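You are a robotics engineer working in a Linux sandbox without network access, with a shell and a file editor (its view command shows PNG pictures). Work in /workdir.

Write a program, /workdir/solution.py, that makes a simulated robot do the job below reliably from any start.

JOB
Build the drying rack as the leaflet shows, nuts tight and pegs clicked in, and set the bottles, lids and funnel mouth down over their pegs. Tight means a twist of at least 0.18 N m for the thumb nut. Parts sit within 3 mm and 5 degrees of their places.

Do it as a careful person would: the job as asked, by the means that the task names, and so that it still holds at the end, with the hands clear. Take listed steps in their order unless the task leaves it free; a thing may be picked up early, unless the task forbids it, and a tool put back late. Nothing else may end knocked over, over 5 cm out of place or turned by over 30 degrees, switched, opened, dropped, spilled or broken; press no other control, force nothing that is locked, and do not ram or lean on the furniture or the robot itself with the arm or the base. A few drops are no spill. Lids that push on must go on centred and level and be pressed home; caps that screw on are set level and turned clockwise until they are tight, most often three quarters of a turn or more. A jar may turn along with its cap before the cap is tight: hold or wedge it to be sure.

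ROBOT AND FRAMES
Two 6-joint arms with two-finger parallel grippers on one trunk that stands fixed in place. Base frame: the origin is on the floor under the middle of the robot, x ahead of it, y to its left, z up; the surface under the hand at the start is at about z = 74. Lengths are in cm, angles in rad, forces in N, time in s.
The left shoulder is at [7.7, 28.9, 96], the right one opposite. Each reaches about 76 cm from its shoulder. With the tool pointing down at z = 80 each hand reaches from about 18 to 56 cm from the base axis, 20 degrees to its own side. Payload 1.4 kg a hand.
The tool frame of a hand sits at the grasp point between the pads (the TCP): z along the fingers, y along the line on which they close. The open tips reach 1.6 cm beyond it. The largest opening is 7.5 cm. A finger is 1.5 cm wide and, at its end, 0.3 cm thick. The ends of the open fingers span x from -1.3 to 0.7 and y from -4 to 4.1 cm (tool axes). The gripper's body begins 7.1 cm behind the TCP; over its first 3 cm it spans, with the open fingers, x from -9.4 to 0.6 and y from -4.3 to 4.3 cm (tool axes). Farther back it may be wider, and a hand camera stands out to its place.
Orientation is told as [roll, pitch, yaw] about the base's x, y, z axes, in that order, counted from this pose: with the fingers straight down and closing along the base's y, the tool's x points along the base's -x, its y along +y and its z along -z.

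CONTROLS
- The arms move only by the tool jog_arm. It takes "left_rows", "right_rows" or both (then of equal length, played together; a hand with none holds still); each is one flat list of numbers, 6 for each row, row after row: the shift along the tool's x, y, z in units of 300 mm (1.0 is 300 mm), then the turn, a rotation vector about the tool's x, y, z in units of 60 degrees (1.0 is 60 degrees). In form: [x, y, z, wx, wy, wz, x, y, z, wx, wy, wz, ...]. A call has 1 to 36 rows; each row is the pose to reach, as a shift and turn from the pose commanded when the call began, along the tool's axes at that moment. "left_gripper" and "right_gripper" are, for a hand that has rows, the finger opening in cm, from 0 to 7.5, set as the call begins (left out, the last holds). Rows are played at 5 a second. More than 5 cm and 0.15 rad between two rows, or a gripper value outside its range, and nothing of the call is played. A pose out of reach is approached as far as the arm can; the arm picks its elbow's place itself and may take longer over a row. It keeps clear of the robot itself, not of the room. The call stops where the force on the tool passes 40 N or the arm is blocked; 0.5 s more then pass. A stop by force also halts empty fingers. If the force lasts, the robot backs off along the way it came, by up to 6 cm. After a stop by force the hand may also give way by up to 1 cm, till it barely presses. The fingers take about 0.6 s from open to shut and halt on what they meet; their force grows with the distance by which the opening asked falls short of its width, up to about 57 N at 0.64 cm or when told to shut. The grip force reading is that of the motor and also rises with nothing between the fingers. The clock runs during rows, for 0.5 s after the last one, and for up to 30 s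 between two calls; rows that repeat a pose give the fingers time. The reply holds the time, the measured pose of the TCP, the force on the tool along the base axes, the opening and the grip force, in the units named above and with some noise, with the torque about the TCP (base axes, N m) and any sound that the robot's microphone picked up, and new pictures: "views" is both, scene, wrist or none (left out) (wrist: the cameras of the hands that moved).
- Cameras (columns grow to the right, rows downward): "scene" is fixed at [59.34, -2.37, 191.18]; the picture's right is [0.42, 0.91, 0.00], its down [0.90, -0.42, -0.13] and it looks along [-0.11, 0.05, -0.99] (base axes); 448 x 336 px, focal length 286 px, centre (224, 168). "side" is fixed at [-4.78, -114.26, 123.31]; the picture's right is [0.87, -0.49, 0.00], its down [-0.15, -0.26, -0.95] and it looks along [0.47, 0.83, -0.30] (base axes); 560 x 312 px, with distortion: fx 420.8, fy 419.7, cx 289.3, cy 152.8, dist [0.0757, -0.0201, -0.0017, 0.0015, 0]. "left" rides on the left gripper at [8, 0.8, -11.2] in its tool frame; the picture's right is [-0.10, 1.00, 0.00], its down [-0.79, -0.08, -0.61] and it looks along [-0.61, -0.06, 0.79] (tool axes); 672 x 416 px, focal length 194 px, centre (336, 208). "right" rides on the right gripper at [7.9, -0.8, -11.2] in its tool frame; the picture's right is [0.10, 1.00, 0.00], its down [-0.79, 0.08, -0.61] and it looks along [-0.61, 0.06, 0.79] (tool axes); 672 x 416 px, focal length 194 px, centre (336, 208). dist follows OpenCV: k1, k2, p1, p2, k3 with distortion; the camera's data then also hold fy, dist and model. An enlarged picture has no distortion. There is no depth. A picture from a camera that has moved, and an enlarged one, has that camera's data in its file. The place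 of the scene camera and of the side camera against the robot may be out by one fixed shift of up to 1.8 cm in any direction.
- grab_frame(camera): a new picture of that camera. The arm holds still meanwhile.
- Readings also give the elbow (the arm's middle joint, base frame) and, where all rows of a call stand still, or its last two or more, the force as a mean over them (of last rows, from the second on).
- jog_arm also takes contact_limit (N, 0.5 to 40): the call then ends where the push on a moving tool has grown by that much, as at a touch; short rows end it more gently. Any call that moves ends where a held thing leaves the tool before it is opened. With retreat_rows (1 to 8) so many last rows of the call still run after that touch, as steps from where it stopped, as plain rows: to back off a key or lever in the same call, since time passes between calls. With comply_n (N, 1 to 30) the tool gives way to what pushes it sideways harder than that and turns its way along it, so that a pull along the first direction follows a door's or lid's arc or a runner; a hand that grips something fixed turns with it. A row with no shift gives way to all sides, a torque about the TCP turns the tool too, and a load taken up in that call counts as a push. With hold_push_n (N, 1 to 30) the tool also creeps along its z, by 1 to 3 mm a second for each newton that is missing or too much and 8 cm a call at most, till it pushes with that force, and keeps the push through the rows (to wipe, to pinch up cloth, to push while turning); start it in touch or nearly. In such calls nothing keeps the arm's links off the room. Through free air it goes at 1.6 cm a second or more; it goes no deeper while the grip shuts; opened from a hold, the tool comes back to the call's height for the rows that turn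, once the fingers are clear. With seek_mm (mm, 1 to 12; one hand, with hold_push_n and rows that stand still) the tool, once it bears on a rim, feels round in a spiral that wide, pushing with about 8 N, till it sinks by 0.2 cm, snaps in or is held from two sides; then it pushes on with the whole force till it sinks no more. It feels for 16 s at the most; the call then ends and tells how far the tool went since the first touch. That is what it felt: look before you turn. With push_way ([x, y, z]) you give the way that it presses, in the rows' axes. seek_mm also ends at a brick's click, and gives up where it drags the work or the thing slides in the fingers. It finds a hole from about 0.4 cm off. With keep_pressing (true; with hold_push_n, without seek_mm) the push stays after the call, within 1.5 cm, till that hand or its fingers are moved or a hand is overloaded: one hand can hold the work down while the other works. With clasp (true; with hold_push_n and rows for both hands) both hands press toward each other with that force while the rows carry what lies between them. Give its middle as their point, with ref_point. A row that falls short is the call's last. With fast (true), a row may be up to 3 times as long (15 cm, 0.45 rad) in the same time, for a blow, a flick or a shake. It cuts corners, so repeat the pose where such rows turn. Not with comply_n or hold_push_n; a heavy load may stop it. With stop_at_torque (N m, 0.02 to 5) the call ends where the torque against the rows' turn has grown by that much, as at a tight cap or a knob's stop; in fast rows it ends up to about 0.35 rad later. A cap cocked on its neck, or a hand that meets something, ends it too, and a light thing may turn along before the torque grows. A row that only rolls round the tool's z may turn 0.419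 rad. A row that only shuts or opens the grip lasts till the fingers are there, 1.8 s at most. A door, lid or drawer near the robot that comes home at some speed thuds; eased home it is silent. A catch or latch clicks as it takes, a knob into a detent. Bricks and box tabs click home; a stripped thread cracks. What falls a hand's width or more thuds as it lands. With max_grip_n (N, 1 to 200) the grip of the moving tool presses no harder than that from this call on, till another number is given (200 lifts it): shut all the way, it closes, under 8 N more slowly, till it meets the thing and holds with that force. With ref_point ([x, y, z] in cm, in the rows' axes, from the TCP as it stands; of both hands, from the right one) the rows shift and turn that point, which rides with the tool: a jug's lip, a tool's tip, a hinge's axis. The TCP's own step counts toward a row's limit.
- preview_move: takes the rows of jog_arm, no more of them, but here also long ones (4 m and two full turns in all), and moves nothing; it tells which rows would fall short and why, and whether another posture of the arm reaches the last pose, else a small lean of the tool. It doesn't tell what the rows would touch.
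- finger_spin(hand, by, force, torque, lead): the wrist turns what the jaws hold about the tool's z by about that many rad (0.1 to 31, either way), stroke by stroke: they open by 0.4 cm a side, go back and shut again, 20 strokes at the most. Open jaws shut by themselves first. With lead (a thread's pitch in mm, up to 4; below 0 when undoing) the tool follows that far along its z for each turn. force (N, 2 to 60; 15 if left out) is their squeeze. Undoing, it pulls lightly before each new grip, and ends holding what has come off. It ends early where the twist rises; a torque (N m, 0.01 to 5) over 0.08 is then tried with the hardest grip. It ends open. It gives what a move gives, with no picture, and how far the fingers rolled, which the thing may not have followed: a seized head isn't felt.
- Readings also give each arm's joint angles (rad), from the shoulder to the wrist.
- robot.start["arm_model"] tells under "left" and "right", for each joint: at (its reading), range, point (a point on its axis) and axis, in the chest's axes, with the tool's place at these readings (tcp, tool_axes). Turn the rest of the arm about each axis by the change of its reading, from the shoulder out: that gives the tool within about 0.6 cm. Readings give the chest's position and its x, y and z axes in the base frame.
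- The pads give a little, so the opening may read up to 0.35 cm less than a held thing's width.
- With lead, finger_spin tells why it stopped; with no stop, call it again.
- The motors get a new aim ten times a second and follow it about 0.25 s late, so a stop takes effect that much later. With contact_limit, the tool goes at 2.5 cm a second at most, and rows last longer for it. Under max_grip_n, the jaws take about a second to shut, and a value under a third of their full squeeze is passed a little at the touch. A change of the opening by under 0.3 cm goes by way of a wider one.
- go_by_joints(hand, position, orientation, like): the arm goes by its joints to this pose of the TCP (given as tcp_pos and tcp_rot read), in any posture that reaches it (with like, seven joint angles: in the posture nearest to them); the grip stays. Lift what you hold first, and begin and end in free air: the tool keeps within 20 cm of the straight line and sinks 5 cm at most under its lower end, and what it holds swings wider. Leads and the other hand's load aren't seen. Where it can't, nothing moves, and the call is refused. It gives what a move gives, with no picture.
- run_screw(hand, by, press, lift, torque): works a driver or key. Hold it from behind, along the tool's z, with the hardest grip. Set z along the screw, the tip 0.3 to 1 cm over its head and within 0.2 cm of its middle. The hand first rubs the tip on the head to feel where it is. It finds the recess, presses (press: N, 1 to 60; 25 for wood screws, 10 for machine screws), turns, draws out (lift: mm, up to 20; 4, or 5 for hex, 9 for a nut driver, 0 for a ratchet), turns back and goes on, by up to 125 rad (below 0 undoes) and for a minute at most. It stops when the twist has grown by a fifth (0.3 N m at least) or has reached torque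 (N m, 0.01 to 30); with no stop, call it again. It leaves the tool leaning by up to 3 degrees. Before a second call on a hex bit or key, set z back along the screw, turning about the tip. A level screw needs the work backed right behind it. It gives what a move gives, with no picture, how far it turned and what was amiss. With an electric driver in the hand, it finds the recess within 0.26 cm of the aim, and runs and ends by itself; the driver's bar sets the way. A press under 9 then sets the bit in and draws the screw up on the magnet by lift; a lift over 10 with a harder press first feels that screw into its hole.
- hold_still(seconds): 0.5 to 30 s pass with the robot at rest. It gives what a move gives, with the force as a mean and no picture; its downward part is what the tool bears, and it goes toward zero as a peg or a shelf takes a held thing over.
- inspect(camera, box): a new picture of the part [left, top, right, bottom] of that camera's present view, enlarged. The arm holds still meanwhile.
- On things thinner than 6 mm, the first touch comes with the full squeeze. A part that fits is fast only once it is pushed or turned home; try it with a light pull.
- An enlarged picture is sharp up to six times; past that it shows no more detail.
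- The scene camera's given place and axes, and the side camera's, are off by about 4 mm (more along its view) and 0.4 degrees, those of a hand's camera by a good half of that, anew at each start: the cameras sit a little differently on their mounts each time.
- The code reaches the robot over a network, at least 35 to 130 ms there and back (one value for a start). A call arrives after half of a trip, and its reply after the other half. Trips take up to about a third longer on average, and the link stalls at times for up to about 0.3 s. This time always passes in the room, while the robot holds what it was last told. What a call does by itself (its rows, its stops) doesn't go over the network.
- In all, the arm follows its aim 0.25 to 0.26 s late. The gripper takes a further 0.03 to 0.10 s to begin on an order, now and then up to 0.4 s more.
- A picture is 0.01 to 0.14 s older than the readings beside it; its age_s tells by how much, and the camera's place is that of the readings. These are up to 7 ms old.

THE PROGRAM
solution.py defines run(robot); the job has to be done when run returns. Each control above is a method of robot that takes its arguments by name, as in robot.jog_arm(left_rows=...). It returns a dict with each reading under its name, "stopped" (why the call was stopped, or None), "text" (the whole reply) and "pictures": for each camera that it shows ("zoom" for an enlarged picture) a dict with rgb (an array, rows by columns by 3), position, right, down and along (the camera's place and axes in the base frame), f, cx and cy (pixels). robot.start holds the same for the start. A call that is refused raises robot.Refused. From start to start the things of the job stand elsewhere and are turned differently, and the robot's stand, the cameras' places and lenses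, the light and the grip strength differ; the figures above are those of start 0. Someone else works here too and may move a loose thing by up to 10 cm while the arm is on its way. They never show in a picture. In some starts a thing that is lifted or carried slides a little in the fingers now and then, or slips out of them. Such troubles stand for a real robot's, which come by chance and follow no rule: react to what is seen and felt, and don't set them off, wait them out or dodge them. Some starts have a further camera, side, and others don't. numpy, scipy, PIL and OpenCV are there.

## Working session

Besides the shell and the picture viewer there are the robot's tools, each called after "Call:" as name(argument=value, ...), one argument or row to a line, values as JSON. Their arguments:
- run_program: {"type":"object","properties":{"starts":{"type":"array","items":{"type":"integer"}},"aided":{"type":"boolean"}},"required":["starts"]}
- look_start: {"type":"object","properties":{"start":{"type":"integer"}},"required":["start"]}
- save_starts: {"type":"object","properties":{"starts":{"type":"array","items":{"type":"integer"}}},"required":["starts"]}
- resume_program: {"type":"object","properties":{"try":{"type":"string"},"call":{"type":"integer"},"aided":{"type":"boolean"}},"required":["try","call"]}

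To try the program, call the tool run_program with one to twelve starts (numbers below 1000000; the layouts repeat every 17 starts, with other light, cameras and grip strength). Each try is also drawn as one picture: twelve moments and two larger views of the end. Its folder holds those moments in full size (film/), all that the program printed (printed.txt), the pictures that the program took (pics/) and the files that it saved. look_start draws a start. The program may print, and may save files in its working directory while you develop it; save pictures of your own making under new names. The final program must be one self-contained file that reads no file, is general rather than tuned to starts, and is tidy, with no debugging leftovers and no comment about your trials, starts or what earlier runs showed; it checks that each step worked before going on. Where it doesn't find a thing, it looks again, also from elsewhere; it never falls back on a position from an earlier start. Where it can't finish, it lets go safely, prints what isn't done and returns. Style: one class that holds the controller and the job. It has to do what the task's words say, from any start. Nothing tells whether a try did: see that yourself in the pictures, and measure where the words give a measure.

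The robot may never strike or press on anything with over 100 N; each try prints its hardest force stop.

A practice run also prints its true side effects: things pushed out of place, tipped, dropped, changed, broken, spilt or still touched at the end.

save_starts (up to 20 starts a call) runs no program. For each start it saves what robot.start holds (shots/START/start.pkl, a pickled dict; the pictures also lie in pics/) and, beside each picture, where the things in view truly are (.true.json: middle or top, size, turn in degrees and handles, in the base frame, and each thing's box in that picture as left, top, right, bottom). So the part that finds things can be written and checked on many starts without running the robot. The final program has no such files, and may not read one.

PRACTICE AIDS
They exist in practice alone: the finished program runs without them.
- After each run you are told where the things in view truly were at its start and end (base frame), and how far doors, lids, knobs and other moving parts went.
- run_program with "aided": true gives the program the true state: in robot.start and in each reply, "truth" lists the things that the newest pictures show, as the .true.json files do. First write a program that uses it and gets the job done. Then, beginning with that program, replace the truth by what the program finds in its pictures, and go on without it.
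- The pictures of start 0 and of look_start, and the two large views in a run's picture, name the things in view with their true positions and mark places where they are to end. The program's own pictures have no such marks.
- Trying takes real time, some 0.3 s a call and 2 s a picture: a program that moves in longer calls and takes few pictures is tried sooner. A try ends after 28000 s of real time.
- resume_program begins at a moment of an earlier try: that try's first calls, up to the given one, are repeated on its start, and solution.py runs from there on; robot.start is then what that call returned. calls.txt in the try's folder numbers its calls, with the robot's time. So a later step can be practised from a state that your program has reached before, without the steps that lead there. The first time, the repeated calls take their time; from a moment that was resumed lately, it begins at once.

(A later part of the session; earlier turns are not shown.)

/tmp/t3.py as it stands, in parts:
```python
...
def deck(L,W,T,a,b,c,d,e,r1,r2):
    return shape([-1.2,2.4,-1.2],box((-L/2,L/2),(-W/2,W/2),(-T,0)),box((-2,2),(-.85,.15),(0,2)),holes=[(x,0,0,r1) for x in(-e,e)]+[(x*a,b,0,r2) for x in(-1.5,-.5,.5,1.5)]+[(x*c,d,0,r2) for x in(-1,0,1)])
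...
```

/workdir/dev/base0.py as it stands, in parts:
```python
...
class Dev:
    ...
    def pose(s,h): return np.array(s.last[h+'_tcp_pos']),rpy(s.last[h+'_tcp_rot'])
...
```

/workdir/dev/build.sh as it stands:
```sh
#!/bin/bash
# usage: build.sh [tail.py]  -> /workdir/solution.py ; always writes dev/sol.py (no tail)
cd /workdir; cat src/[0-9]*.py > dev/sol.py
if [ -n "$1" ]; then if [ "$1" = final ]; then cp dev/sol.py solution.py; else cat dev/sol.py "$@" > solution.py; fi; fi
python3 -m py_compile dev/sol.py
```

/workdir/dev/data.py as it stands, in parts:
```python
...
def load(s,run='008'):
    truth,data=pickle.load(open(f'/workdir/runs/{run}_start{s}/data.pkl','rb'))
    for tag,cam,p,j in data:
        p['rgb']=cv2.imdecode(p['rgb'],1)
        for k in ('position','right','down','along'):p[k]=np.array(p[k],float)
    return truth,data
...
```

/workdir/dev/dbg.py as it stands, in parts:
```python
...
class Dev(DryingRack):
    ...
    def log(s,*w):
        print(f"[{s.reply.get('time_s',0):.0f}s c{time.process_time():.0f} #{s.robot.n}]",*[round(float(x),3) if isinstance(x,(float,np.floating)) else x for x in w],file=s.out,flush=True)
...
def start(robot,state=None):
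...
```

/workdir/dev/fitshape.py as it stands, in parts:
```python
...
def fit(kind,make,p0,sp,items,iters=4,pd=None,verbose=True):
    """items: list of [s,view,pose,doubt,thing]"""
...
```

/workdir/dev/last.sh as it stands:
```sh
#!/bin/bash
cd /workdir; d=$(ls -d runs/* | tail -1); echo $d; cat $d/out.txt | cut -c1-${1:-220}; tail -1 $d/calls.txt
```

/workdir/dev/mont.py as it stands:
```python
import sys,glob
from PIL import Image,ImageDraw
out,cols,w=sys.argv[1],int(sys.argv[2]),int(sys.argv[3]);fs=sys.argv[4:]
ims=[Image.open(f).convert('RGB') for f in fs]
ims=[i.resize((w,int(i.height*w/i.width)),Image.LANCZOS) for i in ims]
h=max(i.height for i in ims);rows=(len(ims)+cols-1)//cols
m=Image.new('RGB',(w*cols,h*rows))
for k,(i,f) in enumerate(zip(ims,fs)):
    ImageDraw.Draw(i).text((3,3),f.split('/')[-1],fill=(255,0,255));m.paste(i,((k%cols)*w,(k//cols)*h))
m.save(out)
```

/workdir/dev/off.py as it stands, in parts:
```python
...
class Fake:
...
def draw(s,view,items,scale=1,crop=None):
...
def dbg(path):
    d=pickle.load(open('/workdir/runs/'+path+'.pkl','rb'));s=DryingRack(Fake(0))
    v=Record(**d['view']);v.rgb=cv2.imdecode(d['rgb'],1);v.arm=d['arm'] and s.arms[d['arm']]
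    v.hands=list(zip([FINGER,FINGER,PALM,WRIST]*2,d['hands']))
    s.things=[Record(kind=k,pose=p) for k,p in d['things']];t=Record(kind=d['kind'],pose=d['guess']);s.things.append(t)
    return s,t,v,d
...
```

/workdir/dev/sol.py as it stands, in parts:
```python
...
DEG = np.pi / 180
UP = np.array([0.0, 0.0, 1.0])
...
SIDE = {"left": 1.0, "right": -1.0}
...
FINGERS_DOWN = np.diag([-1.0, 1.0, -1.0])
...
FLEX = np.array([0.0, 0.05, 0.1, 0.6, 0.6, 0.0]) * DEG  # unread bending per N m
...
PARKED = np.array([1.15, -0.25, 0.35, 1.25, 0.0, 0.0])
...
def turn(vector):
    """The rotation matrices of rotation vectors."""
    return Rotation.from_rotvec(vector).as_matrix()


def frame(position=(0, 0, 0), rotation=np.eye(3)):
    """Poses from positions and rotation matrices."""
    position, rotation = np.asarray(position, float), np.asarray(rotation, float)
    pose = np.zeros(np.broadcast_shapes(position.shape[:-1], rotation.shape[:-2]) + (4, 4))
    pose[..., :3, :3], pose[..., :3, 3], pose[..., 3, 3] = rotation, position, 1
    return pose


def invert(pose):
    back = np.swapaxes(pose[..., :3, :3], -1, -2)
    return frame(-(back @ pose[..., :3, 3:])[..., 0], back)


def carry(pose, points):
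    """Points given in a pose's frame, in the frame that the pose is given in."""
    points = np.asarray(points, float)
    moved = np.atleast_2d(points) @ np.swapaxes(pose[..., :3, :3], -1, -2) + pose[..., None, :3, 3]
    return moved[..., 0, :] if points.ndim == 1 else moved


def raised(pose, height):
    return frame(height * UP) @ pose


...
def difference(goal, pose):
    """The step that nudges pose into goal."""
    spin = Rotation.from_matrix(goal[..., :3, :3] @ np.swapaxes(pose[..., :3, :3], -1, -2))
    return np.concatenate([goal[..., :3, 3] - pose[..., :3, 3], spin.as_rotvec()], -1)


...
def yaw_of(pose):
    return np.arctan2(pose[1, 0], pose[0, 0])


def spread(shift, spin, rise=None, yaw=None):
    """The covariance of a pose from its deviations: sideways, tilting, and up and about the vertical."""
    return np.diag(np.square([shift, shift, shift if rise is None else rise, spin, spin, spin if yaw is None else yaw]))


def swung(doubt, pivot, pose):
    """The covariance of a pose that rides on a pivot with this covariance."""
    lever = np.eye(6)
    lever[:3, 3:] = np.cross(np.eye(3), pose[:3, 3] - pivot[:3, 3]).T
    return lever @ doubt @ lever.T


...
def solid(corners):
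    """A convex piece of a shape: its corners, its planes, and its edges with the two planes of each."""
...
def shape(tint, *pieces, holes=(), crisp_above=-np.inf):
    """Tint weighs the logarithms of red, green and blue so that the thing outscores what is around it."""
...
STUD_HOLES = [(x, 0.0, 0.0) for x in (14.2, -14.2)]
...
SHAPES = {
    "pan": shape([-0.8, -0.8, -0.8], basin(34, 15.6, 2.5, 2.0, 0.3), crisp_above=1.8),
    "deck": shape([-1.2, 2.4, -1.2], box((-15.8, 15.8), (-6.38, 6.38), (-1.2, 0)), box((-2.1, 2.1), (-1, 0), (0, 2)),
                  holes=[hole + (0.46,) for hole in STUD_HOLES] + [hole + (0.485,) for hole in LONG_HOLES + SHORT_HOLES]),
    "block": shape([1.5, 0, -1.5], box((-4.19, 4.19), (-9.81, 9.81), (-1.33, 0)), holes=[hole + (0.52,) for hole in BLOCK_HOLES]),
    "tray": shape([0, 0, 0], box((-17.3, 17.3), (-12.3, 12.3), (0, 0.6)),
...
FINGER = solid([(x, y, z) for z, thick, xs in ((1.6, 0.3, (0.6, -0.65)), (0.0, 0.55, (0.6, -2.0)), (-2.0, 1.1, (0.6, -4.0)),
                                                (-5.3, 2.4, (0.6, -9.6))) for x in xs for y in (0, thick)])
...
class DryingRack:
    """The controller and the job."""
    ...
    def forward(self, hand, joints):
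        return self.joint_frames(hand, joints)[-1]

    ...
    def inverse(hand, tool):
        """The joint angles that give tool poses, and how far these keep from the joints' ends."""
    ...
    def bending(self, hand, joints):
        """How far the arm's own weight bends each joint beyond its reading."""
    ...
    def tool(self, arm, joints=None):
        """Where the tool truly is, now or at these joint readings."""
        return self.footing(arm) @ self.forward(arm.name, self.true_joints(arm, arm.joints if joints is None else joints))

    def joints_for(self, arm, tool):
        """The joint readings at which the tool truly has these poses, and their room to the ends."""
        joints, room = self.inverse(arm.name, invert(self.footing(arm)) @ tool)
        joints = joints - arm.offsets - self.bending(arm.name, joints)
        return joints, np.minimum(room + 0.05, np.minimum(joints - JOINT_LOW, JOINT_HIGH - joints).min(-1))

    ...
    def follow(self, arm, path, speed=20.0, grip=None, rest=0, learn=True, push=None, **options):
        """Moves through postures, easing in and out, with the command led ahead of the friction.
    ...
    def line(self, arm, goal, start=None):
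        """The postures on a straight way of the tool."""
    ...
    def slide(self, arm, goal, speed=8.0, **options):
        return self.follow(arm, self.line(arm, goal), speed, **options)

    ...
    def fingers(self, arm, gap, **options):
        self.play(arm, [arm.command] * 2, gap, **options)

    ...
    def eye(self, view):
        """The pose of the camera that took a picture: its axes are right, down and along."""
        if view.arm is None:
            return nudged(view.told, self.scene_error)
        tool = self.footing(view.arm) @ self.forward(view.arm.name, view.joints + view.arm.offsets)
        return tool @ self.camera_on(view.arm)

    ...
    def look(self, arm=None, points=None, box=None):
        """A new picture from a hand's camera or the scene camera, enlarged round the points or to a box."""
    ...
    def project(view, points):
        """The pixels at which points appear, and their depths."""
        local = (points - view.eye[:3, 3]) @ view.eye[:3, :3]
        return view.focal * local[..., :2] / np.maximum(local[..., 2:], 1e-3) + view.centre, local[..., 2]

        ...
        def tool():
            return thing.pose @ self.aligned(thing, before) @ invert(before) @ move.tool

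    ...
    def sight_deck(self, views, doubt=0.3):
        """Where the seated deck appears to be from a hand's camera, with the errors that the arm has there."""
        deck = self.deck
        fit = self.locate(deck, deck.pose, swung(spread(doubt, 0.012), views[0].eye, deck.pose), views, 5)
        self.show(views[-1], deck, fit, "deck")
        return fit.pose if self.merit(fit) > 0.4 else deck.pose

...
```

```bash
cd /workdir; dev/last.sh | grep -v -e '  (' -e SAVED; d=$(ls -d runs/* | tail -1); python3 dev/mont.py /tmp/m.png 3 448 $(ls $d/dbg/*.jpg | sed -n '2p;4p;8p;12p;16p;$p')
```

```text
runs/024_start13
[176s c1 #5] h 0.601 deck [44.62 -3.15 76.94] -90.557 nut [-0.11  0.02  0.6 ] 28.879
[178s c1 #8] h 0.632 deck [44.65 -3.06 76.81] -90.505 nut [-0.11  0.01  0.63] 28.852
[189s c2 #12] 0 (2.75, 14.1) 2.74 lag6 0.737 M [ 0.01 -0.16  0.06] F [ 2.7  1.8 -0.9] at [-0.23  0.39 -0.46  0.48  0.3   1.07] 
[197s c2 #17] h 0.577 deck [44.68 -3.05 76.8 ] -90.432 nut [-0.1   0.    0.58] 11.504
[208s c2 #22] 1 (2.58, 16.0) 2.55 lag6 0.952 M [-0.03 -0.29  0.03] F [3.6 1.2 3.5] at [-0.17  0.29  0.02  0.5   0.42  1.14] 
[216s c2 #27] h 0.497 deck [44.73 -3.06 76.84] -90.348 nut [-0.1   0.01  0.5 ] 19.955
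[227s c3 #32] 2 (2.71, 15.0) 2.69 lag6 0.57 M [ 0.02 -0.12  0.11] F [-1.2  0.4  2.5] at [-0.19  0.4   0.11  0.45  0.35  0.67] 
[236s c3 #37] h 0.439 deck [44.77 -3.07 76.82] -90.218 nut [-0.08  0.02  0.44] 2.507
[247s c3 #42] 3 (2.68, 13.5) 2.67 lag6 0.841 M [-0.03 -0.01  0.05] F [-1.8  1.1  2.6] at [-0.19  0.39  0.02  0.46  0.18  0.78] 
[255s c3 #47] h 0.378 deck [44.78 -3.04 76.86] -90.067 nut [-0.07  0.02  0.38] 11.835
[264s c3 #50] 4 (2.66, 14.5) 2.57 lag6 0.821 M [-0.01 -0.13  0.05] F [1.3 1.4 1.3] at [-0.24  0.49 -0.11  0.64  0.38  1.09] 
[273s c4 #55] h 0.318 deck [44.77 -3.05 76.82] -90.02 nut [-0.07  0.02  0.32] 2.182
[283s c4 #59] 5 (2.73, 15.0) 2.72 lag6 0.637 M [-0.03 -0.01  0.07] F [4.6 1.7 2.1] at [-0.2   0.44  0.02  0.57  0.09  0.96] 
[291s c4 #64] h 0.253 deck [44.86 -3.08 76.85] -90.085 nut [-0.07  0.03  0.25] 14.29
[301s c4 #67] 6 (2.65, 12.9) 2.62 lag6 0.658 M [-0.02 -0.17  0.06] F [3.4 3.1 0.7] at [-0.24  0.57 -0.13  0.5   0.42  0.79] 
[309s c5 #72] h 0.172 deck [44.83 -3.07 76.84] -89.989 nut [-0.07  0.04  0.17] 23.596
[319s c5 #76] 7 (2.72, 15.0) 2.69 lag6 0.873 M [-0.1  -0.01  0.03] F [3.9 2.2 1.6] at [-0.22  0.54 -0.12  0.49  0.08  1.36] 
[327s c5 #81] h 0.134 deck [44.86 -3.06 76.84] -89.999 nut [-0.04  0.04  0.13] 7.049
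[338s c5 #86] 8 (2.73, 14.3) 2.72 lag6 0.622 M [-0.09 -0.13  0.06] F [3.5 2.2 2.2] at [-0.19  0.67  0.08  0.92  0.47  0.61] 
[346s c5 #91] h 0.068 deck [44.85 -3.01 76.83] -89.864 nut [-0.04  0.04  0.07] 17.746
[356s c5 #94] 9 (2.61, 11.0) 2.56 lag6 0.284 M [-0.16  0.03  0.06] F [6.3 2.6 1.6] at [-0.17  0.4  -0.07  0.36 -0.23  0.71] 
[364s c5 #98] unsteady [-0.05  0.17  0.01]
[365s c5 #100] unsteady [-0.04  0.17  0.01]
[366s c5 #102] unsteady [-0.04  0.17  0.01]
[368s c6 #105] h 0.009 deck [44.88 -3.06 76.82] -89.777 nut [-0.04  0.04  0.01] 1.588
[378s c6 #110] 10 (2.74, 15.6) 2.66 lag6 1.01 M [-0.09 -0.1   0.08] F [4.4 2.  2.6] at [-0.25  0.59 -0.03  0.92  0.42  1.12] 
[387s c6 #115] h -0.049 deck [44.91 -3.12 76.84] -89.668 nut [-0.09  0.11 -0.05] 24.118
[396s c6 #119] 11 (2.74, 15.4) 0.0 lag6 0.0 M [-0.01 -0.07 -0.04] F [-8.4 -2.   1.3] at [ 0.91 -1.03  0.24 -2.72 -1.65 40.86] 
[405s c6 #124] h -0.023 deck [44.86 -3.08 76.84] -89.771 nut [-0.08  0.09 -0.02] 20.782
[405s c6 #124] END
285 405.1 s inspect
```

View /tmp/m.png

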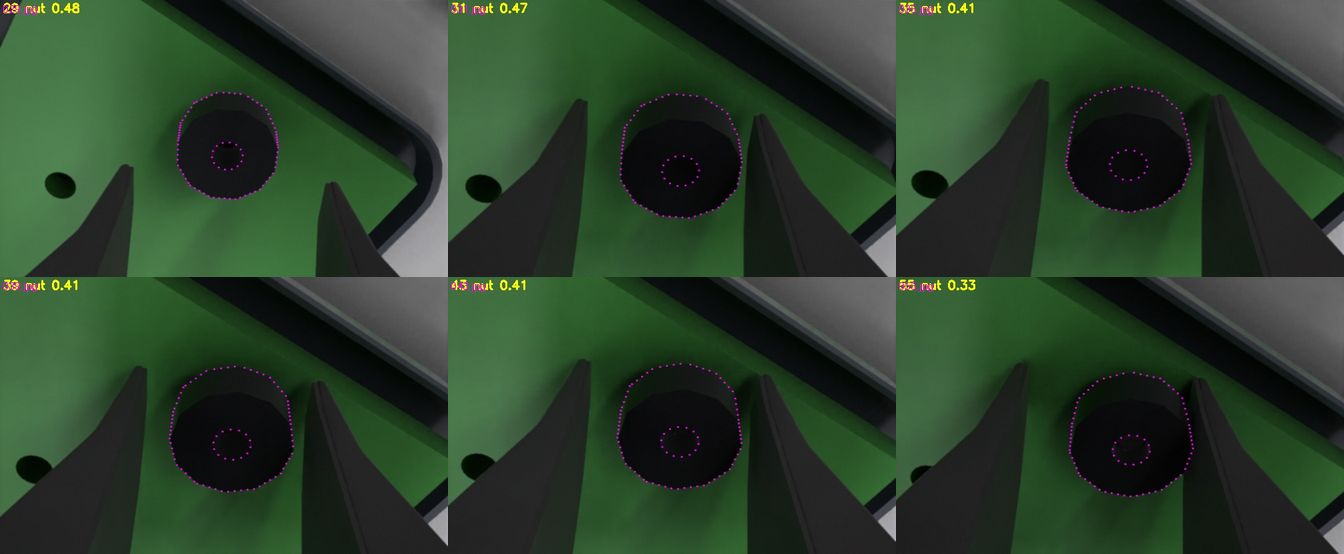

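```bash
cd /workdir; grep SAVED runs/024_start13/out.txt | tail -4
cat > dev/t_b.py <<'E'
def begin(robot): return start(robot,'/workdir/runs/024_start13/state_s9.pkl')
D=[1,1,1,57,57,57]
def steps(s):
    a=s.arms['right'];nut=min((t for t in s.things if t.kind=='nut'),key=lambda t:np.linalg.norm(t.pose[:2,3]-[44,-17]))
    def T(psi,dz=0): 
        return frame(c+UP*(1.85+dz),turn(psi*UP)@FINGERS_DOWN)@frame([.1,0,0])
    c=carry(s.deck.pose,STUD_HOLES[0])
    az=np.arctan2(c[1]+30,c[0]-6);A,B=az+100*DEG,az-100*DEG
    for rep in range(2):
        s.slide(a,T(A,1.5));s.slide(a,T(A))
        s.fingers(a,0,max_grip_n=200);s.log(a.gap,s.reply['right_grip_force'],difference(s.tool(a),T(A))*D)
        for p in np.linspace(A,B,21)[1:]:
            s.follow(a,s.joints_for(a,T(p))[0][None],push=([0,0,1],3,3))
            lag=np.degrees(a.command-a.joints)[5];h=s.reply['text']
            s.log(round(np.degrees(A-p)),a.gap,'lag6',lag,'Mz',a.moment[2],'at',difference(s.tool(a),T(p))*D,[l for l in h.split('\n') if 'ound' in l or 'stop' in l])
            if lag>6 or s.reply['stopped']: break
        s.fingers(a,4.2)
        V=[s.look(a)];d=s.sight_deck(V);s.log(d[:3,3],np.degrees(yaw_of(d)))
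        if lag>6 or s.reply['stopped']: break
        s.follow(a,s.joints_for(a,np.array([T(p) for p in np.linspace(p,A,25)[1:]]))[0],rest=1)
    s.slide(a,T(p,5));print(s.reply['text'])
E
dev/build.sh dev/dbg.py dev/t_b.py
```

```text
[346s c5 #91] SAVED s8 call 91
[368s c6 #105] SAVED s9 call 105
[387s c6 #115] SAVED s10 call 115
[405s c6 #124] SAVED s11 call 124
```

Call:
resume_program(
  try="024_start13",
  call=266,
)

```text
start 13: the program ran to its end; ended at 417 s after 38 calls; force stops 0; side effects: none; picture: runs/025_start13/film.png
truly, at the start (base frame, cm): drip pan middle [43.6, -3.0, 76.0], turned -90.0 degrees; peg deck middle [41.2, 24.7, 76.2], turned -2.0 degrees; wide-mouth bottle middle [30.3, -28.1, 76.7], turned 90.0 degrees; deep lid middle [43.0, 35.7, 75.9], turned -16.0 degrees; wide-mouth bottle middle [30.3, -35.7, 76.7], turned 90.0 degrees; deep lid middle [61.4, 49.0, 75.3], turned -71.0 degrees; wide-mouth bottle middle [30.3, -43.3, 76.7], turned 90.0 degrees; deep lid middle [29.5, 6.0, 75.3], turned 129.0 degrees; small funnel middle [55.1, 36.2, 77.9], turned -95.0 degrees; thumb nut middle [51.6, -45.8, 75.4], turned 138.0 degrees; thumb nut middle [56.6, -17.0, 74.8], turned -91.0 degrees; long peg middle [57.6, -33.4, 78.0], turned 42.0 degrees; long peg middle [22.1, -12.4, 77.4], turned -97.0 degrees; long peg middle [20.3, -38.3, 77.4], turned 174.0 degrees; long peg middle [40.2, -52.8, 77.4], turned -103.0 degrees; short peg middle [51.0, -35.0, 76.2], turned -97.0 degrees
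truly, at the end (base frame, cm): drip pan middle [44.0, -2.8, 76.0], turned -91.0 degrees; peg deck middle [44.1, -2.8, 77.2], turned -91.0 degrees; wide-mouth bottle middle [30.3, -28.1, 76.7], turned 90.0 degrees; deep lid middle [43.0, 35.7, 75.9], turned -16.0 degrees; wide-mouth bottle middle [30.3, -35.7, 76.7], turned 90.0 degrees; deep lid middle [61.4, 49.0, 75.3], turned -71.0 degrees; wide-mouth bottle middle [30.3, -43.3, 76.7], turned 90.0 degrees; deep lid middle [29.5, 6.0, 75.3], turned 129.0 degrees; small funnel middle [55.1, 36.2, 77.9], turned -95.0 degrees; thumb nut middle [51.6, -45.8, 75.4], turned 138.0 degrees; thumb nut middle [43.8, -17.0, 77.6], turned -161.0 degrees; long peg middle [57.6, -33.4, 78.0], turned 42.0 degrees; long peg middle [22.1, -12.4, 77.4], turned -97.0 degrees; long peg middle [20.3, -38.3, 77.4], turned 174.0 degrees; long peg middle [40.2, -52.8, 77.4], turned -103.0 degrees; short peg middle [51.0, -35.0, 76.2], turned -97.0 degrees
time_s: 416.7
left_tcp_pos: [14.48, 49.35, 101.18]
left_tcp_rot: [0.003, -0.225, 1.154]
left_ft_force: [0.3, 1.1, -0.2]
left_moment: [0.01, 0.0, -0.03]
left_finger_gap: 2.46
left_grip_force: 0.1
left_joint angles: [-1.155, -0.262, 0.0, 1.909, 1.269, 1.574, -0.003]
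left_elbow: [4.09, 25.6, 121.49]
right_tcp_pos: [43.78, -18.55, 82.76]
right_tcp_rot: [0.098, 0.082, 1.157]
right_ft_force: [-2.3, -0.8, -1.8]
right_moment: [0.02, -0.06, 0.04]
right_finger_gap: 4.22
right_grip_force: 0.2
right_joint angles: [0.368, 0.829, 0.0, 1.288, 1.152, 1.56, -0.785]
right_elbow: [26.02, -22.3, 113.79]
right joints allow a turn about the tool's z of: [2.967, -1.222]
chest position: [0.01, 0.01, 96.0]
chest axes: [[1.0, 0.0, 0.0], [0.0, 1.0, 0.0], [0.0, 0.0, 1.0]]
```

```bash
cd /workdir; dev/last.sh | grep -v -e '  (' -e SAVED
```

```text
runs/025_start13
[371s c1 #3] 2.68 57.9 [ 0.05 -0.12  0.37 -0.22  0.16  0.  ]
[372s c1 #4] 10 2.68 lag6 0.751 Mz 0.07 at [-0.09 -0.15  0.36 -0.07  0.15  0.33] []
[373s c1 #5] 20 2.68 lag6 0.411 Mz 0.06 at [-0.2  -0.13  0.36 -0.31  0.17  0.16] []
[374s c1 #6] 30 2.68 lag6 0.233 Mz 0.07 at [-0.3  -0.09  0.37 -0.42  0.27  0.09] []
[376s c1 #7] 40 2.68 lag6 -0.014 Mz 0.11 at [-0.36 -0.15  0.37 -0.93  0.62 -0.08] []
[377s c1 #8] 50 2.68 lag6 0.07 Mz 0.08 at [-0.44 -0.12  0.33 -0.94  0.75  0.05] []
[378s c1 #9] 60 2.68 lag6 0.482 Mz 0.08 at [-0.54 -0.09  0.36 -0.66  1.03  0.43] []
[379s c1 #10] 70 2.68 lag6 0.327 Mz 0.06 at [-0.56 -0.04  0.34 -0.59  1.38  0.25] []
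[380s c1 #11] 80 2.68 lag6 0.587 Mz 0.11 at [-0.63  0.    0.35 -0.28  1.32  0.5 ] []
[382s c1 #12] 90 2.68 lag6 0.353 Mz 0.08 at [-0.64  0.05  0.35 -0.16  1.25  0.25] []
[383s c1 #13] 100 2.68 lag6 0.537 Mz 0.04 at [-0.66  0.1   0.35 -0.    1.31  0.46] []
[384s c1 #14] 110 2.67 lag6 0.472 Mz 0.01 at [-0.71  0.14  0.35  0.09  1.44  0.39] []
[385s c1 #15] 120 2.67 lag6 0.785 Mz 0.08 at [-0.69  0.24  0.35  0.24  1.54  0.78] []
[387s c1 #16] 130 2.67 lag6 0.553 Mz 0.1 at [-0.68  0.32  0.32  0.51  1.37  0.53] []
[388s c1 #17] 140 2.67 lag6 0.862 Mz 0.0 at [-0.62  0.4   0.33  0.63  1.33  0.9 ] []
[389s c1 #18] 150 2.67 lag6 0.856 Mz 0.04 at [-0.57  0.46  0.33  0.82  1.36  0.86] []
[390s c1 #19] 160 2.67 lag6 0.597 Mz 0.04 at [-0.49  0.52  0.35  0.85  0.96  0.66] []
[391s c1 #20] 170 2.67 lag6 0.774 Mz 0.06 at [-0.44  0.59  0.3   0.95  0.69  0.9 ] []
[392s c1 #21] 180 2.67 lag6 0.715 Mz 0.09 at [-0.37  0.63  0.28  0.87  0.26  0.93] []
[394s c1 #22] 190 2.67 lag6 1.356 Mz 0.13 at [-0.25  0.66  0.28  1.    0.04  1.55] []
[395s c1 #23] 200 2.67 lag6 2.002 Mz 0.21 at [-0.18  0.64  0.3   0.92 -0.03  2.15] []
[396s c1 #25] [44.65 -2.67 76.81] -89.651
[407s c1 #30] 2.61 58.5 [ 0.05 -0.13  0.26 -0.09 -0.09 -0.  ]
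[408s c1 #31] 10 2.61 lag6 1.73 Mz 0.38 at [-0.04 -0.16  0.26 -0.58  0.41  1.53] []
[410s c1 #32] 20 2.61 lag6 2.919 Mz 0.55 at [-0.12 -0.15  0.26 -0.82  0.62  2.88] []
[411s c1 #33] 30 2.61 lag6 3.985 Mz 0.72 at [-0.19 -0.11  0.26 -1.26  0.94  4.23] []
[412s c1 #34] 40 2.61 lag6 5.043 Mz 0.87 at [-0.27 -0.08  0.26 -1.33  1.2   5.46] []
[414s c1 #35] 50 2.62 lag6 6.049 Mz 0.99 at [-0.33  0.07  0.26 -1.13  1.13  6.75] []
[415s c1 #37] [44.85 -3.   76.83] -90.417
[417s c1 #38] END
304 416.7 s jog_arm
```

```bash
cd /workdir
cat > dev/t_b.py <<'E'
def steps(s):
    R=np.random.default_rng(int(abs(s.robot.start['left_tcp_pos'][0])*100));L=[]
    for a in s.arms.values(): s.follow(a,[PARKED*[SIDE[a.name],1,1,1,1,1]],grip=.3)
    for a in s.arms.values():
        n=0
        while n<9:
            r,az,tilt=R.uniform(24,56),R.uniform(-35,35)*DEG,R.uniform(0,45)*DEG
            t=frame([6+r*np.cos(az),30*SIDE[a.name]+r*np.sin(az),91],turn((az+R.uniform(-.5,.5))*UP)@turn([0,-tilt,0])@FINGERS_DOWN)
            if t[0,3]>54 or min(s.inverse(a.name,raised(t,z))[1] for z in (-6,0))<.1: continue
            n+=1;d=R.normal(0,.2,3)*[1,1,0]
            for k,g in enumerate((t,raised(t,-3),raised(t,-4.5),raised(t,-5),frame(d)@raised(t,-5),raised(t,-3),frame(d)@raised(t,-5))):
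                q0=a.joints.copy();want=s.joints_for(a,g)[0]
                s.follow(a,[want],20 if k==0 else 6,rest=4 if k==0 else 1,learn=False)
                L.append((a.name,k,q0,want,a.command.copy(),a.joints.copy(),a.lean.copy(),a.force,a.moment))
        s.follow(a,[PARKED*[SIDE[a.name],1,1,1,1,1]],grip=.3)
    pickle.dump(L,open('moves.pkl','wb'))
E
dev/build.sh dev/dbg.py dev/t_b.py
```

```text
(no output)
```

Call:
run_program(
  starts=[1,3],
)

```text
start 1: the program ran to its end; ended at 228 s after 130 calls; force stops 0; side effects: none; picture: runs/026_start1/film.png
truly, at the start (base frame, cm): drip pan middle [48.6, -3.0, 76.0], turned -90.0 degrees; peg deck middle [46.4, 23.6, 76.2], turned 0.0 degrees; wide-mouth bottle middle [35.3, -28.1, 76.7], turned 90.0 degrees; deep lid middle [26.0, 40.3, 75.3], turned 65.0 degrees; wide-mouth bottle middle [35.3, -35.7, 76.7], turned 90.0 degrees; deep lid middle [52.8, 47.3, 75.3], turned 161.0 degrees; wide-mouth bottle middle [35.3, -43.3, 76.7], turned 90.0 degrees; deep lid middle [33.3, 46.3, 75.3], turned -154.0 degrees; small funnel middle [60.2, 46.5, 77.3], turned 169.0 degrees; thumb nut middle [27.6, -39.8, 75.0], turned -176.0 degrees; thumb nut middle [73.8, -45.6, 74.8], turned 146.0 degrees; long peg middle [59.5, -53.0, 77.4], turned -17.0 degrees; long peg middle [48.1, -50.3, 74.9], turned -10.0 degrees; long peg middle [64.8, -34.3, 77.4], turned -117.0 degrees; long peg middle [52.8, -52.8, 77.4], turned 126.0 degrees; short peg middle [71.8, -37.8, 75.6], turned 32.0 degrees
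truly, at the end (base frame, cm): drip pan middle [48.6, -3.0, 76.0], turned -90.0 degrees; peg deck middle [46.4, 23.6, 76.2], turned 0.0 degrees; wide-mouth bottle middle [35.3, -28.1, 76.7], turned 90.0 degrees; deep lid middle [26.0, 40.3, 75.3], turned 65.0 degrees; wide-mouth bottle middle [35.3, -35.7, 76.7], turned 90.0 degrees; deep lid middle [52.8, 47.3, 75.3], turned 161.0 degrees; wide-mouth bottle middle [35.3, -43.3, 76.7], turned 90.0 degrees; deep lid middle [33.3, 46.3, 75.3], turned -154.0 degrees; small funnel middle [66.4, 51.0, 77.3], turned 178.0 degrees; thumb nut middle [27.6, -39.8, 75.0], turned -176.0 degrees; thumb nut middle [73.8, -45.6, 74.8], turned 146.0 degrees; long peg middle [59.5, -53.0, 77.4], turned -17.0 degrees; long peg middle [48.1, -50.3, 74.9], turned -10.0 degrees; long peg middle [64.8, -34.3, 77.4], turned -117.0 degrees; long peg middle [52.8, -52.8, 77.4], turned 126.0 degrees; short peg middle [71.8, -37.8, 75.6], turned 32.0 degrees

start 3: the program ran to its end; ended at 233 s after 130 calls; force stops 0; side effects: none; picture: runs/026_start3/film.png
truly, at the start (base frame, cm): drip pan middle [53.6, 12.0, 76.0], turned -90.0 degrees; peg deck middle [51.1, 40.2, 76.2], turned 0.0 degrees; wide-mouth bottle middle [38.9, -11.7, 76.7], turned 90.0 degrees; deep lid middle [44.4, 51.1, 75.9], turned 93.0 degrees; wide-mouth bottle middle [38.9, -19.3, 76.7], turned 90.0 degrees; deep lid middle [63.7, 61.3, 75.3], turned 82.0 degrees; wide-mouth bottle middle [38.9, -26.9, 76.7], turned 90.0 degrees; deep lid middle [31.0, 36.6, 75.3], turned -42.0 degrees; small funnel middle [65.0, 51.6, 77.9], turned -84.0 degrees; thumb nut middle [60.0, -18.6, 75.4], turned 95.0 degrees; thumb nut middle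 [69.5, -21.1, 74.8], turned 138.0 degrees; long peg middle [33.7, 5.1, 77.4], turned 41.0 degrees; long peg middle [56.4, -35.2, 77.4], turned -80.0 degrees; long peg middle [68.2, -2.4, 77.4], turned 91.0 degrees; long peg middle [39.7, -1.4, 77.4], turned 177.0 degrees; short peg middle [38.0, 3.7, 75.6], turned -7.0 degrees
truly, at the end (base frame, cm): drip pan middle [53.6, 12.0, 76.0], turned -90.0 degrees; peg deck middle [51.1, 40.2, 76.2], turned 0.0 degrees; wide-mouth bottle middle [38.9, -11.7, 76.7], turned 90.0 degrees; deep lid middle [44.4, 51.1, 75.9], turned 93.0 degrees; wide-mouth bottle middle [38.9, -19.3, 76.7], turned 90.0 degrees; deep lid middle [63.7, 61.3, 75.3], turned 82.0 degrees; wide-mouth bottle middle [38.9, -26.9, 76.7], turned 90.0 degrees; deep lid middle [31.0, 36.6, 75.3], turned -42.0 degrees; small funnel middle [65.0, 51.6, 77.9], turned -84.0 degrees; thumb nut middle [60.0, -18.6, 75.4], turned 95.0 degrees; thumb nut middle [69.5, -21.1, 74.8], turned 138.0 degrees; long peg middle [33.7, 5.1, 77.4], turned 41.0 degrees; long peg middle [56.4, -35.2, 77.4], turned -80.0 degrees; long peg middle [68.2, -2.4, 77.4], turned 91.0 degrees; long peg middle [39.7, -1.4, 77.4], turned 177.0 degrees; short peg middle [38.0, 3.7, 75.6], turned -7.0 degrees
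```

```bash
cd /workdir; cat > /tmp/a.py <<'E'
from off import *
s=DryingRack(Fake(0))
for st in (1,3):
  L=pickle.load(open(f'/workdir/runs/026_start{st}/moves.pkl','rb'))
  for h in ('left','right'):
    M=[l for l in L if l[0]==h]
    k=np.array([l[1] for l in M]);q0,want,cmd,q,lean=(np.array([l[i] for l in M]) for i in (2,3,4,5,6))
    e=np.degrees(cmd-q);mv=np.degrees(q-q0)
    FL=sol.FLEX.copy();sol.FLEX[:]=1;tau=s.bending(h,q);sol.FLEX[:]=FL
    print(st,h)
    for j in range(6):
        m=np.abs(mv[:,j])>.6
        if m.sum()<5: continue
        sg=np.sign(mv[m,j]);A=np.c_[np.ones(m.sum()),tau[m,j],sg,sg*np.abs(tau[m,j])] if j in(1,2,3) else np.c_[np.ones(m.sum()),sg]
        c=np.linalg.lstsq(A,e[m,j],rcond=None)[0];r=e[m,j]-A@c
        print('  J',j+1,m.sum(),'tau',tau[m,j].mean().round(1),tau[m,j].std().round(1),'c',np.array2string(c,precision=3),'rms',r.std().round(2),'by k',[round(float(np.sqrt((r[k[m]==i]**2).mean())),2) for i in (0,1,2,5,6) if (k[m]==i).any()])
E
dev/py /tmp/a.py
```

```text
1 left
  J 1 10 tau 0.0 0.0 c [0.015 0.237] rms 0.08 by k [0.06, 0.19]
  J 2 43 tau 7.1 2.0 c [-0.082  0.002  0.237  0.062] rms 0.11 by k [0.17, 0.07, 0.1, 0.09, 0.11]
  J 3 52 tau 4.8 0.3 c [-0.495  0.089  1.333 -0.168] rms 0.25 by k [0.31, 0.28, 0.19, 0.19, 0.23]
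  J 4 54 tau 0.5 0.3 c [-0.056 -0.091  0.375  0.095] rms 0.26 by k [0.25, 0.27, 0.26, 0.22, 0.26]
  J 5 10 tau 0.0 0.0 c [-0.047  0.372] rms 0.08 by k [0.07, 0.12]
  J 6 12 tau 0.0 0.0 c [-0.015  0.289] rms 0.12 by k [0.13, 0.14, 0.04]
1 right
  J 1 13 tau 0.0 0.0 c [0.062 0.232] rms 0.1 by k [0.08, 0.06, 0.19]
  J 2 51 tau 5.7 1.7 c [-0.061 -0.01   0.247  0.063] rms 0.13 by k [0.11, 0.12, 0.13, 0.11, 0.16]
  J 3 54 tau 4.7 0.2 c [ 1.067 -0.239 -0.068  0.137] rms 0.18 by k [0.12, 0.2, 0.16, 0.15, 0.19]
  J 4 55 tau 0.6 0.2 c [-0.08   0.106  0.542 -0.054] rms 0.21 by k [0.27, 0.19, 0.17, 0.19, 0.25]
  J 5 10 tau 0.0 0.1 c [-0.147  0.482] rms 0.16 by k [0.13]
  J 6 12 tau 0.0 0.0 c [0.025 0.396] rms 0.19 by k [0.19, 0.29]
3 left
  J 1 9 tau 0.0 0.0 c [-0.057  0.234] rms 0.15 by k [0.15]
  J 2 46 tau 6.6 2.6 c [ 0.033 -0.016  0.208  0.06 ] rms 0.19 by k [0.26, 0.19, 0.15, 0.17, 0.21]
  J 3 54 tau 4.9 0.3 c [ 0.302 -0.064  0.894 -0.071] rms 0.28 by k [0.43, 0.12, 0.27, 0.26, 0.28]
  J 4 54 tau 0.6 0.2 c [ 0.055 -0.342  0.538  0.06 ] rms 0.27 by k [0.28, 0.15, 0.28, 0.21, 0.32]
  J 5 7 tau -0.0 0.0 c [0.123 0.296] rms 0.16 by k [0.16]
  J 6 9 tau -0.0 0.0 c [-0.126  0.289] rms 0.14 by k [0.14]
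3 right
  J 1 15 tau 0.0 0.0 c [-0.056  0.278] rms 0.13 by k [0.16, 0.02, 0.09]
  J 2 49 tau 6.3 1.9 c [-0.215  0.021  0.201  0.058] rms 0.15 by k [0.18, 0.11, 0.1, 0.17, 0.19]
  J 3 51 tau 4.8 0.2 c [ 0.474 -0.101  1.271 -0.156] rms 0.21 by k [0.2, 0.18, 0.15, 0.33, 0.16]
  J 4 56 tau 0.5 0.3 c [-0.081 -0.03   0.412  0.216] rms 0.25 by k [0.17, 0.25, 0.23, 0.28, 0.23]
  J 5 12 tau 0.0 0.0 c [0.057 0.326] rms 0.13 by k [0.14, 0.06, 0.18]
  J 6 14 tau -0.0 0.0 c [-0.049  0.353] rms 0.11 by k [0.09, 0.1, 0.07]
```

```bash
cd /workdir; cat > /tmp/a.py <<'E'
from off import *
s=DryingRack(Fake(0));R=[];K=[];E=[];MV=[];LE=[];RR=[]
for st in (1,3):
  for h,k,q0,want,cmd,q,lean,F,M in pickle.load(open(f'/workdir/runs/026_start{st}/moves.pkl','rb')):
    FL=sol.FLEX.copy();sol.FLEX[:]=1;tau=s.bending(h,q);sol.FLEX[:]=FL
    dead=np.array([.24,.22+.06*abs(tau[1]),.54,.47,.37,.33])*DEG
    pred=np.clip(q0,cmd-dead,cmd+dead) if k else cmd-lean*dead
    R.append(difference(s.forward(h,q),s.forward(h,pred))*[1,1,1,57,57,57]);K.append(k);E.append(np.degrees(q-pred));MV.append(np.degrees(pred-q0));RR.append(np.hypot(*(s.forward(h,q)[:2,3]-[6,30*SIDE[h]])))
R,K,E,MV=map(np.array,(R,K,E,MV))
for k in range(7): print(k,'mean',R[K==k].mean(0),'sd',R[K==k].std(0),'| J',E[K==k].std(0))
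print(np.corrcoef(E[:,1:4].T))
for j in range(6):
  out=[]
  for a,b in ((0,.01),(.01,.15),(.15,.3),(.3,.6),(.6,1.2),(1.2,3),(3,8),(8,200)):
    m=(np.abs(MV[:,j])>=a)&(np.abs(MV[:,j])<b)
    if m.sum()>3: v=E[m,j]*(np.sign(MV[m,j]) if a else 1);out.append(f'{a}:{v.mean():.2f}±{v.std():.2f}({m.sum()})')
  print(j+1,*out)
E
dev/py /tmp/a.py
```

```text
0 mean [-0.05 -0.   -0.08  0.03  0.13 -0.01] sd [0.09 0.07 0.08 0.14 0.19 0.16] | J [0.13 0.19 0.28 0.23 0.17 0.17]
1 mean [-0.05 -0.01 -0.06  0.    0.15 -0.03] sd [0.05 0.07 0.07 0.15 0.16 0.18] | J [0.08 0.15 0.21 0.23 0.16 0.16]
2 mean [-0.05 -0.02 -0.06  0.03  0.22 -0.04] sd [0.05 0.06 0.07 0.14 0.17 0.1 ] | J [0.07 0.14 0.18 0.26 0.11 0.09]
3 mean [-0.08 -0.   -0.08 -0.01  0.25  0.01] sd [0.06 0.06 0.07 0.15 0.16 0.09] | J [0.08 0.13 0.25 0.3  0.11 0.08]
4 mean [-0.05 -0.01 -0.08 -0.01  0.13 -0.04] sd [0.11 0.06 0.1  0.14 0.23 0.13] | J [0.1  0.15 0.2  0.24 0.14 0.13]
5 mean [-0.04  0.01 -0.08  0.02  0.2  -0.02] sd [0.06 0.08 0.08 0.14 0.15 0.12] | J [0.11 0.16 0.24 0.24 0.09 0.09]
6 mean [-0.07 -0.01 -0.08  0.    0.22 -0.04] sd [0.06 0.08 0.09 0.12 0.17 0.14] | J [0.11 0.17 0.21 0.26 0.11 0.11]
[[ 1.   -0.64  0.33]
 [-0.64  1.   -0.74]
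 [ 0.33 -0.74  1.  ]]
1 0:-0.03±0.09(102) 0.01:0.04±0.09(51) 0.15:0.02±0.05(21) 0.3:-0.01±0.10(32) 0.6:-0.02±0.08(11) 8:-0.03±0.14(30)
2 0:0.01±0.14(13) 0.01:0.07±0.15(13) 0.15:0.01±0.20(8) 0.3:0.05±0.18(32) 0.6:-0.03±0.19(34) 1.2:0.03±0.17(100) 3:-0.00±0.20(22) 8:0.01±0.18(30)
3 0:0.02±0.09(6) 0.01:0.09±0.15(9) 0.15:-0.11±0.05(6) 0.3:0.13±0.23(18) 0.6:-0.06±0.18(33) 1.2:-0.02±0.24(93) 3:0.02±0.21(54) 8:-0.03±0.33(33)
4 0:0.07±0.23(11) 0.01:0.21±0.15(8) 0.15:0.05±0.11(8) 0.6:-0.04±0.23(21) 1.2:-0.21±0.33(32) 3:-0.08±0.27(140) 8:-0.08±0.24(29)
5 0:0.00±0.10(117) 0.01:0.07±0.13(59) 0.15:-0.02±0.10(24) 0.3:0.02±0.17(12) 0.6:-0.11±0.16(7) 3:-0.02±0.14(9) 8:-0.03±0.19(22)
6 0:0.02±0.10(129) 0.01:0.05±0.12(41) 0.15:0.03±0.13(20) 0.3:0.03±0.12(20) 0.6:-0.07±0.15(6) 3:-0.04±0.15(8) 8:-0.02±0.17(27)
```

```bash
cd /workdir; cat > /tmp/a.py <<'E'
from off import *
ims=[]
for n in ('024_start13/dbg/029','022_start13/dbg/012'):
    s,t,v,d=dbg(n);H=v.hands;v.hands=[];s.things=[];v.rgb=(255*(v.rgb/255.)**.5).astype(np.uint8)
    SHAPES['f']=shape([0,0,0],FINGER);im=v.rgb.copy()
    for p,pose in H[:2]:
        P=carry(v.eye@pose,FINGER.edges.reshape(-1,3));u=s.project(v,P)[0].reshape(-1,2,2)
        for a,b in u: cv2.line(im,tuple(np.rint(a*16-8).astype(int)),tuple(np.rint(b*16-8).astype(int)),(255,0,255),1,cv2.LINE_AA,4)
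    ims.append(np.hstack([v.rgb,im]))
cv2.imwrite('/tmp/m.png',np.vstack(ims)[...,::-1])
E
dev/py /tmp/a.py
```

```text
(no output)
```

View /tmp/m.png

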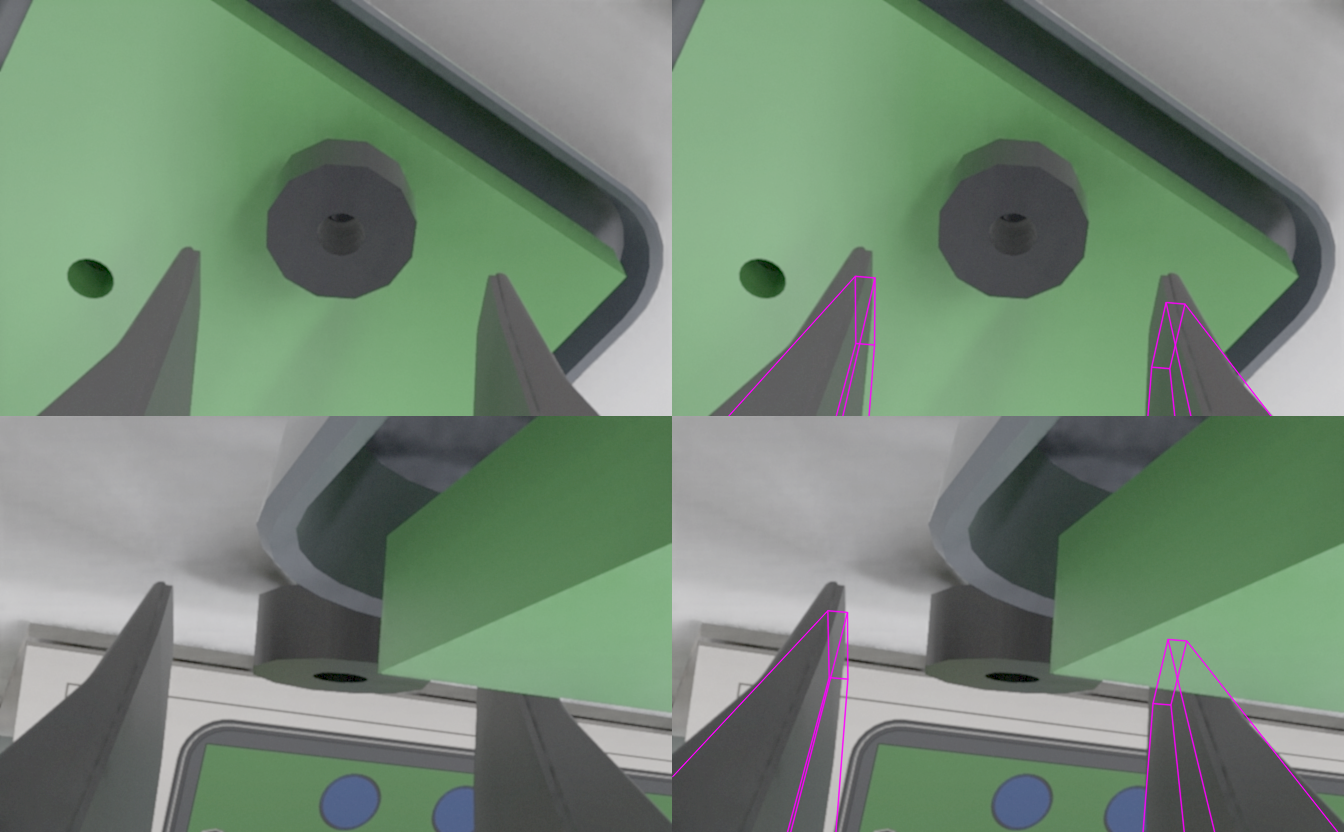

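```bash
cd /workdir; cat > /tmp/a.py <<'E'
from off import *
rows=[]
for h in ('left','right'):
  ims=[]
  for st in range(0,12):
    s=DryingRack(Fake(st));v=s.lenses[h];a=s.arms[h];T=s.tool(a)
    c=s.project(v,carry(T,[0.6,3.75,1.6]))[0]
    im=cv2.resize(cv2.getRectSubPix(v.rgb,(28,56),tuple(c+[3,14]-.5)),None,fx=4,fy=4,interpolation=cv2.INTER_CUBIC)
    im=(255*(im/255.)**.6).astype(np.uint8);cv2.drawMarker(im,(11*4,14*4),(255,0,255),0,9);ims.append(im)
  rows.append(np.hstack(ims))
cv2.imwrite('/tmp/m.png',np.vstack(rows)[...,::-1])
E
dev/py /tmp/a.py
```

```text
(no output)
```

View /tmp/m.png

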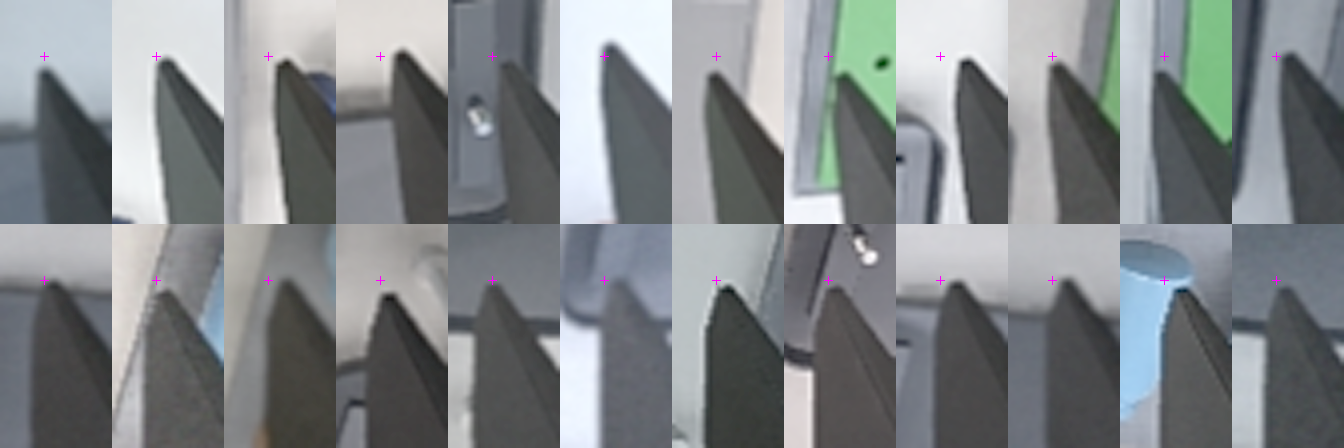

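```bash
cd /workdir; cat > /tmp/a.py <<'E'
from fitshape import *
def make(xf,xb,sl,t0,t1,y0):
    P=np.array([(x,y+y0,z) for z,t,xs in ((1.6,t0,(xf,xb)),(-.6,t1,(xf,xb-sl*2.2))) for x in xs for y in (0,t)])+[0,3.745,0]
    return shape([-.8,-.8,-.8],solid(P),solid(P*[1,-1,1]),crisp_above=-.3)
items=[]
for st in range(17):
  s=DryingRack(Fake(st));s.things=[]
  for h in ('left','right'):
    v=s.lenses[h];v.hands=[];T=s.tool(s.arms[h]);items.append([s,v,T,swung(spread(.16,.004),v.eye,T)+1e-8*np.eye(6),Record(kind='fingers',pose=T)])
p=fit('fingers',make,[.55,-.65,.8,.3,.65,0],[.2,.2,.3,.1,.2,.05],items,6)
E=np.array([difference(invert(I[2])@I[5].pose,np.eye(4))*[1,1,1,57,57,57] for I in items]);print(E[::2].mean(0),E[1::2].mean(0),E.std(0));print(E[27]);print(np.sort([I[5].score for I in items]))
print(np.sqrt(np.diag(np.linalg.inv(items[2][5].told/4+np.linalg.inv(items[2][3])))))
cv2.imwrite('/tmp/m.png',np.hstack([draw(I[0],I[1],[(I[4],I[5].pose)],5,660)[230:430] for I in items[2:4]])[...,::-1])
E
dev/py /tmp/a.py
```

```text
fingers [ 0.505 -0.645  0.828  0.276  0.665  0.041] n 2049 mad 0.181
fingers [ 0.517 -0.625  0.839  0.259  0.658  0.041] n 2019 mad 0.116
fingers [ 0.519 -0.622  0.841  0.255  0.657  0.041] n 2017 mad 0.112
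fingers [ 0.52  -0.621  0.842  0.256  0.655  0.041] n 1982 mad 0.11
fingers [ 0.52  -0.622  0.842  0.256  0.655  0.041] n 1982 mad 0.109
fingers [ 0.52  -0.622  0.842  0.256  0.655  0.041] n 1981 mad 0.109
   sd [0.034 0.048 0.026 0.012 0.013 0.009]
[-0.   -0.02 -0.01 -0.01 -0.    0.02] [-0.    0.05 -0.02  0.01 -0.   -0.05] [0.17 0.13 0.18 0.06 0.05 0.07]
[-0.19 -0.12  0.43  0.11  0.04 -0.01]
[0.45 0.53 0.54 0.69 0.76 0.77 0.77 0.81 0.83 0.85 0.86 0.87 0.88 0.89 0.89 0.89 0.9  0.91 0.91 0.91 0.91 0.91 0.91 0.92 0.93 0.93 0.93 0.94 0.95 0.95 0.95 0.96 0.96 0.97]
[0.03 0.02 0.07 0.   0.   0.  ]
```

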